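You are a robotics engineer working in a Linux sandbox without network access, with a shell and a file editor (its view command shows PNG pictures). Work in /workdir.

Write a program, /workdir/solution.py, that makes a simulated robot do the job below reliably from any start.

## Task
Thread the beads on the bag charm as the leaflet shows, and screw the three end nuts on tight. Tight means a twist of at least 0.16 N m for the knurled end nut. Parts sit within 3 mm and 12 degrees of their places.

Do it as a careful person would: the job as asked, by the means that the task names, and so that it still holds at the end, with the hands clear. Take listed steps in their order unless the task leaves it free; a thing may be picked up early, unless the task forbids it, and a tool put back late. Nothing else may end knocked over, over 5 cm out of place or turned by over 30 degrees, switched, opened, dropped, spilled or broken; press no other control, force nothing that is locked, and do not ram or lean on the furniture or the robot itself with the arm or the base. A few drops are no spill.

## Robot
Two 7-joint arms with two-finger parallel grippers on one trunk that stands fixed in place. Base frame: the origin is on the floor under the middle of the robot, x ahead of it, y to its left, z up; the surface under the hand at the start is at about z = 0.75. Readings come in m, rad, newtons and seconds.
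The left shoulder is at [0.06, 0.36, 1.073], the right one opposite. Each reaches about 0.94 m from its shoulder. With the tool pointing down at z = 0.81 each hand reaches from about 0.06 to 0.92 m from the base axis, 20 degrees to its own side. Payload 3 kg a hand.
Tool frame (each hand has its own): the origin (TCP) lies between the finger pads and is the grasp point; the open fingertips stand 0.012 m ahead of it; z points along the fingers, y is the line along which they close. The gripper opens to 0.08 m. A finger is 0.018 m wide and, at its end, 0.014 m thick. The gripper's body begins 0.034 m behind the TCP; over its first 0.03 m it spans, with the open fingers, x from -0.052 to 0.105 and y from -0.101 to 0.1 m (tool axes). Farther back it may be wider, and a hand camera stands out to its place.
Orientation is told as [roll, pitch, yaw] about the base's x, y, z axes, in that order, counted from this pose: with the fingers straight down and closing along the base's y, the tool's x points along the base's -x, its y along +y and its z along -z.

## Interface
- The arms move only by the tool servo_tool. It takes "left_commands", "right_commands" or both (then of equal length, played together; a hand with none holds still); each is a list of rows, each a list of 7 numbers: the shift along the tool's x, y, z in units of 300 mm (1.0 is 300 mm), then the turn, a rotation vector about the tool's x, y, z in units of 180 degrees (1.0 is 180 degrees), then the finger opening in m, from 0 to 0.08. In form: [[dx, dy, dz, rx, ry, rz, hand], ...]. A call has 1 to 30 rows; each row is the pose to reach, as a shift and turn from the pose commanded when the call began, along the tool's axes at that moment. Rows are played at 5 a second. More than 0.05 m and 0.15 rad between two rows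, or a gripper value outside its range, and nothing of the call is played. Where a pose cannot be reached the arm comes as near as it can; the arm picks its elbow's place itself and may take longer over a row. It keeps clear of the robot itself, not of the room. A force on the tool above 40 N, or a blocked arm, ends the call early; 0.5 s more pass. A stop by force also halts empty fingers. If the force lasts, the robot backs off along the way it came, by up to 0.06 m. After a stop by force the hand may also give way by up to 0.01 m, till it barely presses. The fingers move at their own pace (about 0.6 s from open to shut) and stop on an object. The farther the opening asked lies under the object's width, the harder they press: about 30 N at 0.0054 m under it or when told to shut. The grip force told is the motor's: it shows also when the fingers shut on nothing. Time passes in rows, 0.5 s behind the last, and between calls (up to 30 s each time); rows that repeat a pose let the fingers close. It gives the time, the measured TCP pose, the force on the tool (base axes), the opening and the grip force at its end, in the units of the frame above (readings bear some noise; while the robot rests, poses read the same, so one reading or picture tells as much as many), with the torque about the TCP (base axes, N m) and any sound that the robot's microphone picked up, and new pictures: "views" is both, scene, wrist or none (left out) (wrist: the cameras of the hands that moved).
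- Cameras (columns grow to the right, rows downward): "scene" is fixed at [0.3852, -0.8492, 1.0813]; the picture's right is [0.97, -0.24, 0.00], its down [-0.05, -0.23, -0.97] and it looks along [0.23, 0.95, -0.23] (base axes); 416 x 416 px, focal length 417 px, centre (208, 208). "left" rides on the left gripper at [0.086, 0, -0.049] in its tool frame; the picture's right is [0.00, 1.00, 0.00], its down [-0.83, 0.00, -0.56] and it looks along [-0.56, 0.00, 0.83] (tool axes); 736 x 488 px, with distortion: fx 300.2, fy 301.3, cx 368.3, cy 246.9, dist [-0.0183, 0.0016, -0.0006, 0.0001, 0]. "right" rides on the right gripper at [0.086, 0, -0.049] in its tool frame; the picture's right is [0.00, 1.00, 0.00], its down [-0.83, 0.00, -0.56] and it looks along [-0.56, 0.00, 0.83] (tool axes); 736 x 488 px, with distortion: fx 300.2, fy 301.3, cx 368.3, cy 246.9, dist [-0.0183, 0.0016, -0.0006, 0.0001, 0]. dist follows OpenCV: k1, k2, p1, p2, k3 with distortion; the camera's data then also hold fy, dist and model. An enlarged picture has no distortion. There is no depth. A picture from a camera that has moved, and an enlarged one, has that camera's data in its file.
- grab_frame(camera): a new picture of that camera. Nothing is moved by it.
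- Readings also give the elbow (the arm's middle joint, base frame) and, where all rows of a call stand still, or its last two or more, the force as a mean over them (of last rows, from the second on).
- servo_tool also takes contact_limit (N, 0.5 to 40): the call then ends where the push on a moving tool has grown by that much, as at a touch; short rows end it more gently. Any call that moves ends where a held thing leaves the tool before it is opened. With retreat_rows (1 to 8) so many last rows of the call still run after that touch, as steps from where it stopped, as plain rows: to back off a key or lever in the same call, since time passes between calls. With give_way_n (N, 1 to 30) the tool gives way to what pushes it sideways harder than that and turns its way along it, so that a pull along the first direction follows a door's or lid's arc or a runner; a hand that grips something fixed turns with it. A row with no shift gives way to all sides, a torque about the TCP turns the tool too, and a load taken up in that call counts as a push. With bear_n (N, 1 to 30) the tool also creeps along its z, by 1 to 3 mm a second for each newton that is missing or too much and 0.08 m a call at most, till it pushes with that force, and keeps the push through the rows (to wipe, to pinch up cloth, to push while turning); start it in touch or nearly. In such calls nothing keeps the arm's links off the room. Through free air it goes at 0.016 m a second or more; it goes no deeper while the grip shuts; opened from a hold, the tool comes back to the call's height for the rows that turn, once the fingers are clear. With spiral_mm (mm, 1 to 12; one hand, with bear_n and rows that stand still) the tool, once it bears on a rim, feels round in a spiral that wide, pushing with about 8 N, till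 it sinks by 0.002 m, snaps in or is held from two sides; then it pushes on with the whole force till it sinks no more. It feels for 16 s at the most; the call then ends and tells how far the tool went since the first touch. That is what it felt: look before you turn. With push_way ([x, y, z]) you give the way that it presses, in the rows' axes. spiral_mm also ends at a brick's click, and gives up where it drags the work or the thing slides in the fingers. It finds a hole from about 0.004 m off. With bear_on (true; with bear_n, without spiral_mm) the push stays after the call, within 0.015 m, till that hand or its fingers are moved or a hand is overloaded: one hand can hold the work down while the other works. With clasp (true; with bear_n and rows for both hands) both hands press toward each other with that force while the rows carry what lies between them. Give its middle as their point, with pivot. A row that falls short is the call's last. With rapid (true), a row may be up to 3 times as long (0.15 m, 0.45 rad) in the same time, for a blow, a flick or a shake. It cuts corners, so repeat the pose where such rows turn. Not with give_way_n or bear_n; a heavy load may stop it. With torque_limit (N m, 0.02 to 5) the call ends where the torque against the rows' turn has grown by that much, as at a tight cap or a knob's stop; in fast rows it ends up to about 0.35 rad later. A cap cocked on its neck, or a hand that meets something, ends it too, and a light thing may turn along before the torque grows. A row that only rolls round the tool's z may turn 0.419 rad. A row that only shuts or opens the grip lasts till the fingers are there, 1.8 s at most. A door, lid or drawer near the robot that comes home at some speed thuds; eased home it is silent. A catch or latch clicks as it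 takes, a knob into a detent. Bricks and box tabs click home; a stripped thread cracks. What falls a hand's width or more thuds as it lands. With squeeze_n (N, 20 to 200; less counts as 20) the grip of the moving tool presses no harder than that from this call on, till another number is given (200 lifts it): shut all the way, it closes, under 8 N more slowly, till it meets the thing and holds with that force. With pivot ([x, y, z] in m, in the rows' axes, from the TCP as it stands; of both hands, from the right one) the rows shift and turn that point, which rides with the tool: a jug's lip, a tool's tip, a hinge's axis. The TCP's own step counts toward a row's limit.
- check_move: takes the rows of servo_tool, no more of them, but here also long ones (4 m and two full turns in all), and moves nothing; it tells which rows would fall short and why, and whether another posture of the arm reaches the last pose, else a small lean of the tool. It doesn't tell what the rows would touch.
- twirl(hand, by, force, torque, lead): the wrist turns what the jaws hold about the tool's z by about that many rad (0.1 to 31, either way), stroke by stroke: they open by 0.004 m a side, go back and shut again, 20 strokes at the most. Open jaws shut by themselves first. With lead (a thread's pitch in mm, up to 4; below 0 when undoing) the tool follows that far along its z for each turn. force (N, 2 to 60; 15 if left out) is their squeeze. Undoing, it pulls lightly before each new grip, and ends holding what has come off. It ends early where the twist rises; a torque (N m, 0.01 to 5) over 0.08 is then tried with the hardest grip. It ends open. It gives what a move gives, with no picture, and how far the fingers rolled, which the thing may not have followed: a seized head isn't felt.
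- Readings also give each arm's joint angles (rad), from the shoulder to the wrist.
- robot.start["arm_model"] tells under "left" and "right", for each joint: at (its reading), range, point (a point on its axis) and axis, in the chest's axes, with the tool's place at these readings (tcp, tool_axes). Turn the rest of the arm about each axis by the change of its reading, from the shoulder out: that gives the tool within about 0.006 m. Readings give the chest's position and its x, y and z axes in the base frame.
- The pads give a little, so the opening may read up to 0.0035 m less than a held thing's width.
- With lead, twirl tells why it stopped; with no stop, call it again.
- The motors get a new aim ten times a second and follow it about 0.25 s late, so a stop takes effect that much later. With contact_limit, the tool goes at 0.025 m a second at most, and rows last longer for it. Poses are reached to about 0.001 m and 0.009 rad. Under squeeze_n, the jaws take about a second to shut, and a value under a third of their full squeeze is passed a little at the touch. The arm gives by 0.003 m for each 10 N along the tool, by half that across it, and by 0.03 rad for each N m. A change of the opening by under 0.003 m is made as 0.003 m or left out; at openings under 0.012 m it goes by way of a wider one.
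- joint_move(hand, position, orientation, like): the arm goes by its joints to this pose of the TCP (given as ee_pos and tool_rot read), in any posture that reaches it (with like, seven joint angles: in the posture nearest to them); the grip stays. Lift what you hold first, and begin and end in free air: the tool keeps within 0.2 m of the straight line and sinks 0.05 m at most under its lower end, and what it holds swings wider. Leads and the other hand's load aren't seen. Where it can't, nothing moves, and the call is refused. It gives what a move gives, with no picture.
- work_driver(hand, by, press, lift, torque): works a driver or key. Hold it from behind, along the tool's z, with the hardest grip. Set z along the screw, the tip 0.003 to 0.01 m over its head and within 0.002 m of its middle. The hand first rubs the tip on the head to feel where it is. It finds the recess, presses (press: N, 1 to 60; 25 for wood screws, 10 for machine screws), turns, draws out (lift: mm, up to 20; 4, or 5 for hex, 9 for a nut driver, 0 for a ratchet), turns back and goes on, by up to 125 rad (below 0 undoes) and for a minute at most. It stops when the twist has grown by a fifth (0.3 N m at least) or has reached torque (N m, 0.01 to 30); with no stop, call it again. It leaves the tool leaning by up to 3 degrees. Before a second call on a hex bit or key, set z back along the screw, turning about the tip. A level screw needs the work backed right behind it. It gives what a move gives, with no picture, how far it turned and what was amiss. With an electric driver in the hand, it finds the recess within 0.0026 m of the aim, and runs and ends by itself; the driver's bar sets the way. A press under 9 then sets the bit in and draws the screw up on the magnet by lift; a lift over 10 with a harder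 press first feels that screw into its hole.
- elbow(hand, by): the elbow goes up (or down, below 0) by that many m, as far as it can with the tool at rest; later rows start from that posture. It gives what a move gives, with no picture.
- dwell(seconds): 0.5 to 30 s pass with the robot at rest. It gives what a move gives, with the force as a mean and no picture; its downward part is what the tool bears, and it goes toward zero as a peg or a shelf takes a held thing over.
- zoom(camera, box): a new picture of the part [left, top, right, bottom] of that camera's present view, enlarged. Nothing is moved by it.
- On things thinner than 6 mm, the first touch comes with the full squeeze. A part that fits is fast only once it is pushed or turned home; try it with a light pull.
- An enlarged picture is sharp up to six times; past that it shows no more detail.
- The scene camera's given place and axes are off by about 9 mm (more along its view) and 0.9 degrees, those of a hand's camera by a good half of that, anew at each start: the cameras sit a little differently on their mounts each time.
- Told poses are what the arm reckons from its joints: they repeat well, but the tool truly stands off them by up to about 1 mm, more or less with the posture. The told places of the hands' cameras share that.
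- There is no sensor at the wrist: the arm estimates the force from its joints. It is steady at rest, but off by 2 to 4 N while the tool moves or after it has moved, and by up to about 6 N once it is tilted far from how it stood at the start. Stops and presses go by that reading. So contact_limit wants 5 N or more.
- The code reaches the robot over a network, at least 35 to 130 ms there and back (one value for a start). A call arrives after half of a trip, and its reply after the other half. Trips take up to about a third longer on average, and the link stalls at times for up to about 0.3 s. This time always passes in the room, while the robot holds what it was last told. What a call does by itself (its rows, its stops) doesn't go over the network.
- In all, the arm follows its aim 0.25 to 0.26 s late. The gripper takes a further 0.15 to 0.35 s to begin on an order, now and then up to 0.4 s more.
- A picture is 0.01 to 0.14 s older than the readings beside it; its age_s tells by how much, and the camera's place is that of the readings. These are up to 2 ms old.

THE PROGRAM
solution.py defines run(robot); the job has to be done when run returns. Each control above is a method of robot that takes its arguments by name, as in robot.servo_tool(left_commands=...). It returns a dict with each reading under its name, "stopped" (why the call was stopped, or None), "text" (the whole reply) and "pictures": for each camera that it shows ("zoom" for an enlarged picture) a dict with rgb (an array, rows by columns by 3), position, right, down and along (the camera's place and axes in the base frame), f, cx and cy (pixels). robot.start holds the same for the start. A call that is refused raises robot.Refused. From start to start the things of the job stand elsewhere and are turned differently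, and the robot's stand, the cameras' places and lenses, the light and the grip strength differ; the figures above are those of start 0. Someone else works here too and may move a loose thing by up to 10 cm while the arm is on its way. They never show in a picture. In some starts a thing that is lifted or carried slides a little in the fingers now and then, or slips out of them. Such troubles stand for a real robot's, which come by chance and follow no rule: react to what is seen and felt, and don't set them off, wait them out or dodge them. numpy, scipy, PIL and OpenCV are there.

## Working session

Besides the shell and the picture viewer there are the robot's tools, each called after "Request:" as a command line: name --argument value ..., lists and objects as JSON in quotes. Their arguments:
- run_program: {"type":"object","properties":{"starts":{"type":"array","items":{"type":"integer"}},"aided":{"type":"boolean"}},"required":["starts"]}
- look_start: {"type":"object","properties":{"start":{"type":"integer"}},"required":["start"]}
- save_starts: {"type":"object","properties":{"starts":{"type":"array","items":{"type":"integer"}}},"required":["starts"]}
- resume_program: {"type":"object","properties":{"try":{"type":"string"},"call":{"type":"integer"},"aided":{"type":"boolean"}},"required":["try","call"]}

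Start 0 reads:
time_s: 0.0
left_ee_pos: [0.5582, 0.1247, 1.0468]
left_tool_rot: [0.0, 0.0, 0.0]
left_wrist_force: [0.0, 0.0, 0.0]
left_ft_torque: [0.0, 0.0, 0.0]
left_finger_gap: 0.0801
left_grip_force: 0.1
left_joint angles: [0.365, 0.035, 0.077, 2.091, -0.003, 1.018, 0.443]
left_elbow: [0.1449, 0.3208, 1.3859]
right_ee_pos: [0.569, -0.3554, 1.0567]
right_tool_rot: [0.0, 0.001, 0.0]
right_wrist_force: [0.0, 0.0, 0.0]
right_ft_torque: [0.0, 0.0, 0.0]
right_finger_gap: 0.0801
right_grip_force: 0.0
right_joint angles: [0.002, -0.098, 0.005, 2.224, 0.0, 1.018, 0.009]
right_elbow: [0.111, -0.3591, 1.396]
chest position: [-0.0003, 0.0, 1.073]
chest axes: [[1.0, 0.0004, 0.0], [-0.0004, 1.0, 0.0], [0.0, 0.0, 1.0]]
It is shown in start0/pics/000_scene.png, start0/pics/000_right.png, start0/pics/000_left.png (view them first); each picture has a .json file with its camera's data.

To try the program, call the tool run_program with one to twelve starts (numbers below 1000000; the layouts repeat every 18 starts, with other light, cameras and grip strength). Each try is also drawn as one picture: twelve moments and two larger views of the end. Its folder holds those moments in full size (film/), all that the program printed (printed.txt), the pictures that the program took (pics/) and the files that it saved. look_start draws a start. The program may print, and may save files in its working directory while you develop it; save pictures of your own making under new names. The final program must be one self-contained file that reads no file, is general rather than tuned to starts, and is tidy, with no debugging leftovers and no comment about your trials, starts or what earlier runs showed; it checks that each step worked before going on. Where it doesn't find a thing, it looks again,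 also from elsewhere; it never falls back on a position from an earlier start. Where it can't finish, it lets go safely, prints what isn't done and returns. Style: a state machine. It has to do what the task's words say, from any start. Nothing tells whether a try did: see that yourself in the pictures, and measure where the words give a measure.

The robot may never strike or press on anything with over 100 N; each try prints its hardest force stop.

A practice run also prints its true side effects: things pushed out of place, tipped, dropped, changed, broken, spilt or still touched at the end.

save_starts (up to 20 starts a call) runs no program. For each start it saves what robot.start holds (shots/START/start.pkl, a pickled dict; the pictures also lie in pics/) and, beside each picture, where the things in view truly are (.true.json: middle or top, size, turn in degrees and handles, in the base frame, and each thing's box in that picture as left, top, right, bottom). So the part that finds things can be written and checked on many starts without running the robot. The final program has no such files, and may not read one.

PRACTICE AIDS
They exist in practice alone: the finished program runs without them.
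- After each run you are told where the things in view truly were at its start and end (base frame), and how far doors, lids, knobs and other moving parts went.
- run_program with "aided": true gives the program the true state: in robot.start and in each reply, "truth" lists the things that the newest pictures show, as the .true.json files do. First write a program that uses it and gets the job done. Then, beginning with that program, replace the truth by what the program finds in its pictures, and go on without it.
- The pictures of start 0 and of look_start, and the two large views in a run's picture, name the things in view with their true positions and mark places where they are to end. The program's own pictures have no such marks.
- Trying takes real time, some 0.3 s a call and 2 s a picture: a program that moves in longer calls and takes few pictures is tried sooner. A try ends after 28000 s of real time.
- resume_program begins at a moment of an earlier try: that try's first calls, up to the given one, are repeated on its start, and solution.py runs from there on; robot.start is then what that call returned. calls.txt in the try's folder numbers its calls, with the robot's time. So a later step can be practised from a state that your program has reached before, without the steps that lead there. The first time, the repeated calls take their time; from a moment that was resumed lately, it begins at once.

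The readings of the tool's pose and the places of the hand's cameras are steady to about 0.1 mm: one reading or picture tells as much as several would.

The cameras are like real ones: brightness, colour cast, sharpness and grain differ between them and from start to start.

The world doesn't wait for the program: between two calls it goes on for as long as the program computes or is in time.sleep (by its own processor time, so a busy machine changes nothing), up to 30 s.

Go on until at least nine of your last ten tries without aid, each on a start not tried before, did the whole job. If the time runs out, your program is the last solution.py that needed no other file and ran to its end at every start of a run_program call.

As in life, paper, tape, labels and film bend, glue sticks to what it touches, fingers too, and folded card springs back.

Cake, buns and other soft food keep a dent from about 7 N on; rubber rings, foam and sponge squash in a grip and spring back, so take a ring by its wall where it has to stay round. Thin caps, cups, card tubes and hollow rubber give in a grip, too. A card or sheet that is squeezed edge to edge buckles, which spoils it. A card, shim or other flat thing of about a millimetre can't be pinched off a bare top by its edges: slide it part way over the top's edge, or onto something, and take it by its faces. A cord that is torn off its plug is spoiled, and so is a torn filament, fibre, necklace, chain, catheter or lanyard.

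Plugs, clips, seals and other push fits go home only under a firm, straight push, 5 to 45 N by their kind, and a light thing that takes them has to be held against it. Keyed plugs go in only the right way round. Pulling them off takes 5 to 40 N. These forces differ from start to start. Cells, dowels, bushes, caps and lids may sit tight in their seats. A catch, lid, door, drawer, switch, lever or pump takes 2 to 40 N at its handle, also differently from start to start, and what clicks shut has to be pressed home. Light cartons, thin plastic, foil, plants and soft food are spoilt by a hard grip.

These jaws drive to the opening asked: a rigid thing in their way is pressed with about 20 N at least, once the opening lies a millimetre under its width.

```bash
cd /workdir; ls -laR . | head -60; for f in start0/pics/*.json; do echo $f; cat $f; echo; done; nproc; free -g; python3 -c "import cv2, numpy, scipy; print(cv2.__version__, numpy.__version__, scipy.__version__)"
```

```text
.:
total 16
drwxr-xr-x  4 agent agent 4096 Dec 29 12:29 .
drwxr-xr-x 22 root  root  4096 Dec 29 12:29 ..
drwxr-xr-x  2 agent agent 4096 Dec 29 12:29 pics
drwxr-xr-x  3 agent agent 4096 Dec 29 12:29 start0

./pics:
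total 8
drwxr-xr-x 2 agent agent 4096 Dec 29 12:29 .
drwxr-xr-x 4 agent agent 4096 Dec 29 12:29 ..

./start0:
total 12
drwxr-xr-x 3 agent agent 4096 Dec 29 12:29 .
drwxr-xr-x 4 agent agent 4096 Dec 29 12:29 ..
drwxr-xr-x 2 agent agent 4096 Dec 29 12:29 pics

./start0/pics:
total 1136
drwxr-xr-x 2 agent agent   4096 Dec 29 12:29 .
drwxr-xr-x 3 agent agent   4096 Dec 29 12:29 ..
-rw-r--r-- 1 agent agent    271 Jan  1  1970 000_left.json
-rw-r--r-- 1 agent agent 443455 Jan  1  1970 000_left.png
-rw-r--r-- 1 agent agent    272 Jan  1  1970 000_right.json
-rw-r--r-- 1 agent agent 447442 Jan  1  1970 000_right.png
-rw-r--r-- 1 agent agent    199 Jan  1  1970 000_scene.json
-rw-r--r-- 1 agent agent 243947 Jan  1  1970 000_scene.png
start0/pics/000_left.json
{"position": [0.4716, 0.124, 1.096], "right": [-0.0023, 1.0, -0.0003], "down": [0.8278, 0.0021, 0.561], "along": [0.561, 0.0011, -0.8278], "f": 300.2, "cx": 368.3, "cy": 246.9, "fy": 301.3, "dist": [-0.0183, 0.0016, -0.0006, 0.0001, 0], "model": "radial", "age_s": 0.028}
start0/pics/000_right.json
{"position": [0.4831, -0.3551, 1.1051], "right": [-0.0008, 1.0, -0.001], "down": [0.8285, 0.0013, 0.56], "along": [0.56, -0.0004, -0.8285], "f": 300.2, "cx": 368.3, "cy": 246.9, "fy": 301.3, "dist": [-0.0183, 0.0016, -0.0006, 0.0001, 0], "model": "radial", "age_s": 0.025}
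start0/pics/000_scene.json
{"position": [0.3852, -0.8492, 1.0813], "right": [0.9719, -0.2354, 0.0], "down": [-0.0548, -0.2261, -0.9726], "along": [0.2289, 0.9452, -0.2327], "f": 416.7, "cx": 208.0, "cy": 208.0, "age_s": 0.038}
2
               total        used        free      shared  buff/cache   available
Mem:               3           0           3           0           0           3
Swap:              0           0           0
4.12.0 2.3.5 1.16.1
```

View /workdir/start0/pics/000_scene.png

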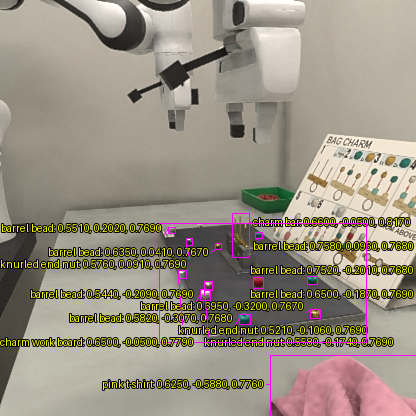

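View /workdir/start0/pics/000_left.png

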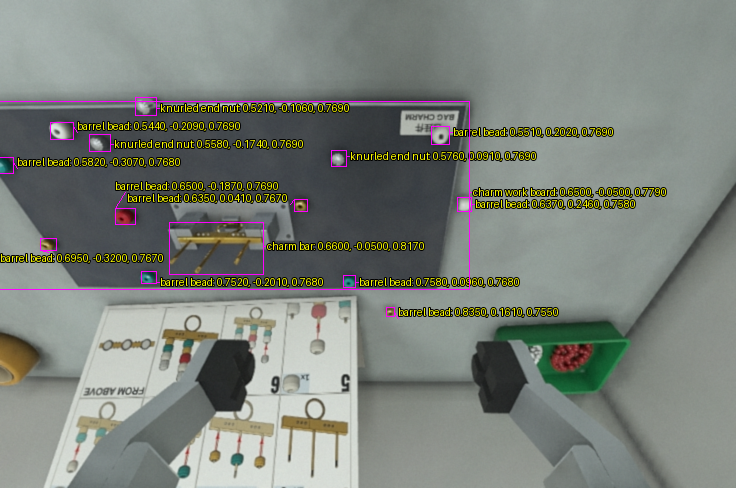

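View /workdir/start0/pics/000_right.png

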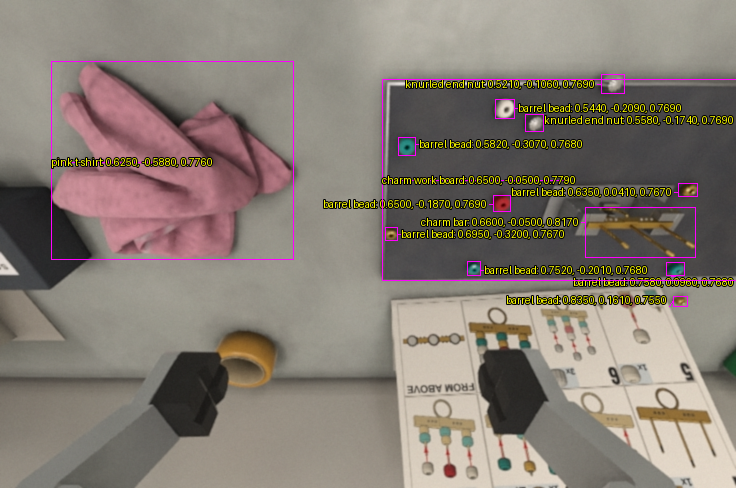

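Request:
save_starts --starts '[0,1,2,3,4,5,6,7,8,9,10,11,12,13,14,15,16,17]'

```text
shots/0: start.pkl, pics/000_scene.true.json, pics/000_right.true.json, pics/000_left.true.json
shots/1: start.pkl, pics/000_scene.true.json, pics/000_right.true.json, pics/000_left.true.json
shots/2: start.pkl, pics/000_scene.true.json, pics/000_right.true.json, pics/000_left.true.json
shots/3: start.pkl, pics/000_scene.true.json, pics/000_right.true.json, pics/000_left.true.json
shots/4: start.pkl, pics/000_scene.true.json, pics/000_right.true.json, pics/000_left.true.json
shots/5: start.pkl, pics/000_scene.true.json, pics/000_right.true.json, pics/000_left.true.json
shots/6: start.pkl, pics/000_scene.true.json, pics/000_right.true.json, pics/000_left.true.json
shots/7: start.pkl, pics/000_scene.true.json, pics/000_right.true.json, pics/000_left.true.json
shots/8: start.pkl, pics/000_scene.true.json, pics/000_right.true.json, pics/000_left.true.json
shots/9: start.pkl, pics/000_scene.true.json, pics/000_right.true.json, pics/000_left.true.json
shots/10: start.pkl, pics/000_scene.true.json, pics/000_right.true.json, pics/000_left.true.json
shots/11: start.pkl, pics/000_scene.true.json, pics/000_right.true.json, pics/000_left.true.json
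shots/12: start.pkl, pics/000_scene.true.json, pics/000_right.true.json, pics/000_left.true.json
shots/13: start.pkl, pics/000_scene.true.json, pics/000_right.true.json, pics/000_left.true.json
shots/14: start.pkl, pics/000_scene.true.json, pics/000_right.true.json, pics/000_left.true.json
shots/15: start.pkl, pics/000_scene.true.json, pics/000_right.true.json, pics/000_left.true.json
shots/16: start.pkl, pics/000_scene.true.json, pics/000_right.true.json, pics/000_left.true.json
shots/17: start.pkl, pics/000_scene.true.json, pics/000_right.true.json, pics/000_left.true.json
```

Request:
look_start --start 1

```text
time_s: 0.0
left_ee_pos: [0.5519, 0.3691, 1.1123]
left_tool_rot: [0.002, 0.0, -0.003]
left_wrist_force: [0.0, 0.0, 0.0]
left_ft_torque: [0.0, 0.0, 0.0]
left_finger_gap: 0.0801
left_grip_force: 0.1
left_joint angles: [-0.005, -0.197, -0.01, 2.183, -0.003, 1.154, -0.019]
left_elbow: [0.0789, 0.3611, 1.3991]
right_ee_pos: [0.6567, -0.2212, 1.0655]
right_tool_rot: [-0.001, 0.0, 0.002]
right_wrist_force: [0.0, 0.0, 0.0]
right_ft_torque: [0.0, 0.0, 0.0]
right_finger_gap: 0.0801
right_grip_force: 0.0
right_joint angles: [0.152, 0.199, 0.082, 1.826, -0.019, 1.119, 0.239]
right_elbow: [0.2, -0.332, 1.367]
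chest position: [0.0, 0.0001, 1.0729]
chest axes: [[1.0, 0.0004, 0.0], [-0.0004, 1.0, 0.0], [0.0, 0.0, 1.0]]
pictures: runs/002_start1/pics/000_scene.png, runs/002_start1/pics/000_right.png, runs/002_start1/pics/000_left.png
```

```bash
cd /workdir; ls shots/0 shots/0/pics; cat shots/0/pics/000_left.true.json; echo; python3 -c "
import pickle
s=pickle.load(open('shots/0/start.pkl','rb'))
for k,v in s.items():
    if k!='pictures': print(k, v)
    else:
        for c,p in v.items(): print(c,{a:(b if a!='rgb' else b.shape) for a,b in p.items()})
"
```

```text
shots/0:
pics
start.pkl

shots/0/pics:
000_left.json
000_left.png
000_left.true.json
000_right.json
000_right.png
000_right.true.json
000_scene.json
000_scene.png
000_scene.true.json
{"time_s": 0.0, "things": [{"name": "barrel bead", "centre": [0.835, 0.161, 0.755], "size": [0.015, 0.015, 0.011], "yaw": -72.0, "tilt": 0, "foot_top_z": [0.75, 0.761], "box": [386, 307, 394, 316]}, {"name": "barrel bead", "centre": [0.752, -0.201, 0.768], "size": [0.018, 0.018, 0.012], "yaw": 118.0, "tilt": 0, "foot_top_z": [0.762, 0.774], "box": [141, 271, 156, 283]}, {"name": "barrel bead", "centre": [0.637, 0.246, 0.758], "size": [0.017, 0.017, 0.014], "yaw": -179.0, "tilt": 90, "foot_top_z": [0.747, 0.769], "box": [457, 197, 471, 211]}, {"name": "barrel bead", "centre": [0.582, -0.307, 0.768], "size": [0.018, 0.018, 0.012], "yaw": 122.0, "tilt": 0, "foot_top_z": [0.762, 0.774], "box": [-9, 157, 13, 173]}, {"name": "barrel bead", "centre": [0.635, 0.041, 0.767], "size": [0.015, 0.015, 0.011], "yaw": -94.0, "tilt": 0, "foot_top_z": [0.762, 0.773], "box": [294, 199, 307, 211]}, {"name": "barrel bead", "centre": [0.65, -0.187, 0.769], "size": [0.019, 0.019, 0.015], "yaw": -7.0, "tilt": 0, "foot_top_z": [0.762, 0.777], "box": [115, 208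, 135, 224]}, {"name": "barrel bead", "centre": [0.551, 0.202, 0.769], "size": [0.017, 0.017, 0.014], "yaw": 172.0, "tilt": 0, "foot_top_z": [0.762, 0.776], "box": [431, 126, 449, 144]}, {"name": "barrel bead", "centre": [0.695, -0.32, 0.767], "size": [0.015, 0.015, 0.011], "yaw": -174.0, "tilt": 0, "foot_top_z": [0.762, 0.773], "box": [40, 238, 56, 250]}, {"name": "barrel bead", "centre": [0.758, 0.096, 0.768], "size": [0.018, 0.018, 0.012], "yaw": 175.0, "tilt": 0, "foot_top_z": [0.762, 0.774], "box": [343, 275, 355, 287]}, {"name": "barrel bead", "centre": [0.544, -0.209, 0.769], "size": [0.017, 0.017, 0.014], "yaw": -35.0, "tilt": 0, "foot_top_z": [0.762, 0.776], "box": [50, 122, 73, 139]}, {"name": "knurled end nut", "centre": [0.576, 0.091, 0.769], "size": [0.015, 0.015, 0.014], "yaw": 75.0, "tilt": 0, "foot_top_z": [0.762, 0.776], "box": [331, 150, 346, 166]}, {"name": "knurled end nut", "centre": [0.521, -0.106, 0.769], "size": [0.015, 0.015, 0.014], "yaw": -134.0, "tilt": 0, "foot_top_z": [0.762, 0.776], "box": [135, 97, 156, 115]}, {"name": "knurled end nut", "centre": [0.558, -0.174, 0.769], "size": [0.015, 0.015, 0.014], "yaw": 31.0, "tilt": 0, "foot_top_z": [0.762, 0.776], "box": [89, 134, 110, 151]}, {"name": "charm bar", "centre": [0.66, -0.05, 0.817], "size": [0.1, 0.009, 0.103], "yaw": -90.0, "tilt": 0, "foot_top_z": [0.766, 0.869], "box": [169, 222, 263, 274]}, {"name": "charm work board", "centre": [0.65, -0.05, 0.779], "size": [0.56, 0.26, 0.058], "yaw": -90.0, "tilt": 0, "foot_top_z": [0.75, 0.808], "box": [-9, 101, 469, 289]}, {"name": "pink t-shirt", "centre": [0.625, -0.588, 0.776], "corners": [[0.501, -0.622, 0.756], [0.632, -0.721, 0.78], [0.74, -0.553, 0.753], [0.612, -0.439, 0.758]], "top_z": 0.83, "own_corners": [[0.57, -0.611, 0.756], [0.596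, -0.564, 0.752], [0.634, -0.621, 0.751], [0.624, -0.442, 0.757]], "lies_open": 0.2, "neck": [0.665, -0.55, 0.752]}]}
stopped None
text time_s: 0.0
left_ee_pos: [0.5582, 0.1247, 1.0468]
left_tool_rot: [0.0, 0.0, 0.0]
left_wrist_force: [0.0, 0.0, 0.0]
left_ft_torque: [0.0, 0.0, 0.0]
left_finger_gap: 0.0801
left_grip_force: 0.1
left_joint angles: [0.365, 0.035, 0.077, 2.091, -0.003, 1.018, 0.443]
left_elbow: [0.1449, 0.3208, 1.3859]
right_ee_pos: [0.569, -0.3554, 1.0567]
right_tool_rot: [0.0, 0.001, 0.0]
right_wrist_force: [0.0, 0.0, 0.0]
right_ft_torque: [0.0, 0.0, 0.0]
right_finger_gap: 0.0801
right_grip_force: 0.0
right_joint angles: [0.002, -0.098, 0.005, 2.224, 0.0, 1.018, 0.009]
right_elbow: [0.111, -0.3591, 1.396]
chest position: [-0.0003, 0.0, 1.073]
chest axes: [[1.0, 0.0004, 0.0], [-0.0004, 1.0, 0.0], [0.0, 0.0, 1.0]]
time_s 0.0
left_ee_pos [0.5582, 0.1247, 1.0468]
left_tool_rot [0.0, 0.0, 0.0]
left_wrist_force [0.0, 0.0, 0.0]
left_ft_torque [0.0, 0.0, 0.0]
left_finger_gap 0.0801
left_grip_force 0.1
left_joint angles [0.365, 0.035, 0.077, 2.091, -0.003, 1.018, 0.443]
left_elbow [0.1449, 0.3208, 1.3859]
right_ee_pos [0.569, -0.3554, 1.0567]
right_tool_rot [0.0, 0.001, 0.0]
right_wrist_force [0.0, 0.0, 0.0]
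right_ft_torque [0.0, 0.0, 0.0]
right_finger_gap 0.0801
right_grip_force 0.0
right_joint angles [0.002, -0.098, 0.005, 2.224, 0.0, 1.018, 0.009]
right_elbow [0.111, -0.3591, 1.396]
chest position [-0.0003, 0.0, 1.073]
chest axes [[1.0, 0.0004, 0.0], [-0.0004, 1.0, 0.0], [0.0, 0.0, 1.0]]
scene {'position': array([ 0.3852, -0.8492,  1.0813]), 'right': array([ 0.9719, -0.2354,  0.    ]), 'down': array([-0.0548, -0.2261, -0.9726]), 'along': array([ 0.2289,  0.9452, -0.2327]), 'f': 416.7, 'cx': 208.0, 'cy': 208.0, 'age_s': 0.038, 'rgb': (416, 416, 3)}
right {'position': array([ 0.4831, -0.3551,  1.1051]), 'right': array([-8.e-04,  1.e+00, -1.e-03]), 'down': array([0.8285, 0.0013, 0.56  ]), 'along': array([ 5.600e-01, -4.000e-04, -8.285e-01]), 'f': 300.2, 'cx': 368.3, 'cy': 246.9, 'fy': 301.3, 'dist': array([-0.0183,  0.0016, -0.0006,  0.0001,  0.    ]), 'model': 'radial', 'age_s': 0.025, 'rgb': (488, 736, 3)}
left {'position': array([0.4716, 0.124 , 1.096 ]), 'right': array([-2.3e-03,  1.0e+00, -3.0e-04]), 'down': array([0.8278, 0.0021, 0.561 ]), 'along': array([ 0.561 ,  0.0011, -0.8278]), 'f': 300.2, 'cx': 368.3, 'cy': 246.9, 'fy': 301.3, 'dist': array([-0.0183,  0.0016, -0.0006,  0.0001,  0.    ]), 'model': 'radial', 'age_s': 0.028, 'rgb': (488, 736, 3)}
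arm_model {'left': {'at': [0.36477, 0.03438, 0.07697, 2.09108, -0.00314, 1.017, 0.44384], 'range': [[-2.86234, 2.86234], [-1.72788, 1.72788], [-2.86234, 2.86234], [0.10472, 3.03687], [-2.86234, 2.86234], [-0.57596, 3.12414], [-3.64774, 2.07694]], 'point': [[0.06, 0.36, 0.0], [0.06, 0.36, 0.0], [0.0702, 0.3561, 0.3158], [0.1447, 0.3209, 0.313], [0.4789, 0.1624, 0.1809], [0.4789, 0.1624, 0.1809], [0.5583, 0.1247, 0.0738]], 'axis': [[0.0, 0.0, -1.0], [0.3568, 0.9342, 0.0], [-0.0322, 0.0123, -0.9994], [0.4276, 0.904, -0.0027], [-0.7679, 0.3648, 0.5266], [0.4291, 0.9033, 0.0], [0.0007, -0.0003, 1.0]], 'slides': [False, False, False, False, False, False, False], 'tcp': [0.5583, 0.1247, -0.0262], 'tool_axes': [[-1.0, -0.0004, 0.0007], [-0.0004, 1.0, 0.0003], [-0.0007, 0.0003, -1.0]]}, 'right': {'at': [0.00262, -0.09774, 0.00593, 2.22285, 0.00017, 1.01805, 0.0096], 'range': [[-2.86234, 2.86234], [-1.72788, 1.72788], [-2.86234, 2.86234], [0.10472, 3.03687], [-2.86234, 2.86234], [-0.57596, 3.12414], [-3.64774, 2.07694]], 'point': [[0.06, -0.36, 0.0], [0.06, -0.36, 0.0], [0.0292, -0.3601, 0.3145], [0.1113, -0.3594, 0.3225], [0.4812, -0.3563, 0.1906], [0.4812, -0.3563, 0.1906], [0.569, -0.3556, 0.0834]], 'axis': [[0.0, 0.0, 1.0], [-0.0025, 1.0, 0.0], [-0.0976, -0.0002, 0.9952], [-0.0085, 1.0, -0.0006], [0.8502, 0.0069, -0.5264], [-0.0084, 1.0, -0.0004], [-0.0016, -0.0004, -1.0]], 'slides': [False, False, False, False, False, False, False], 'tcp': [0.5688, -0.3557, -0.0166], 'tool_axes': [[-1.0, 0.0012, 0.0016], [0.0012, 1.0, -0.0004], [-0.0016, -0.0004, -1.0]]}}
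```

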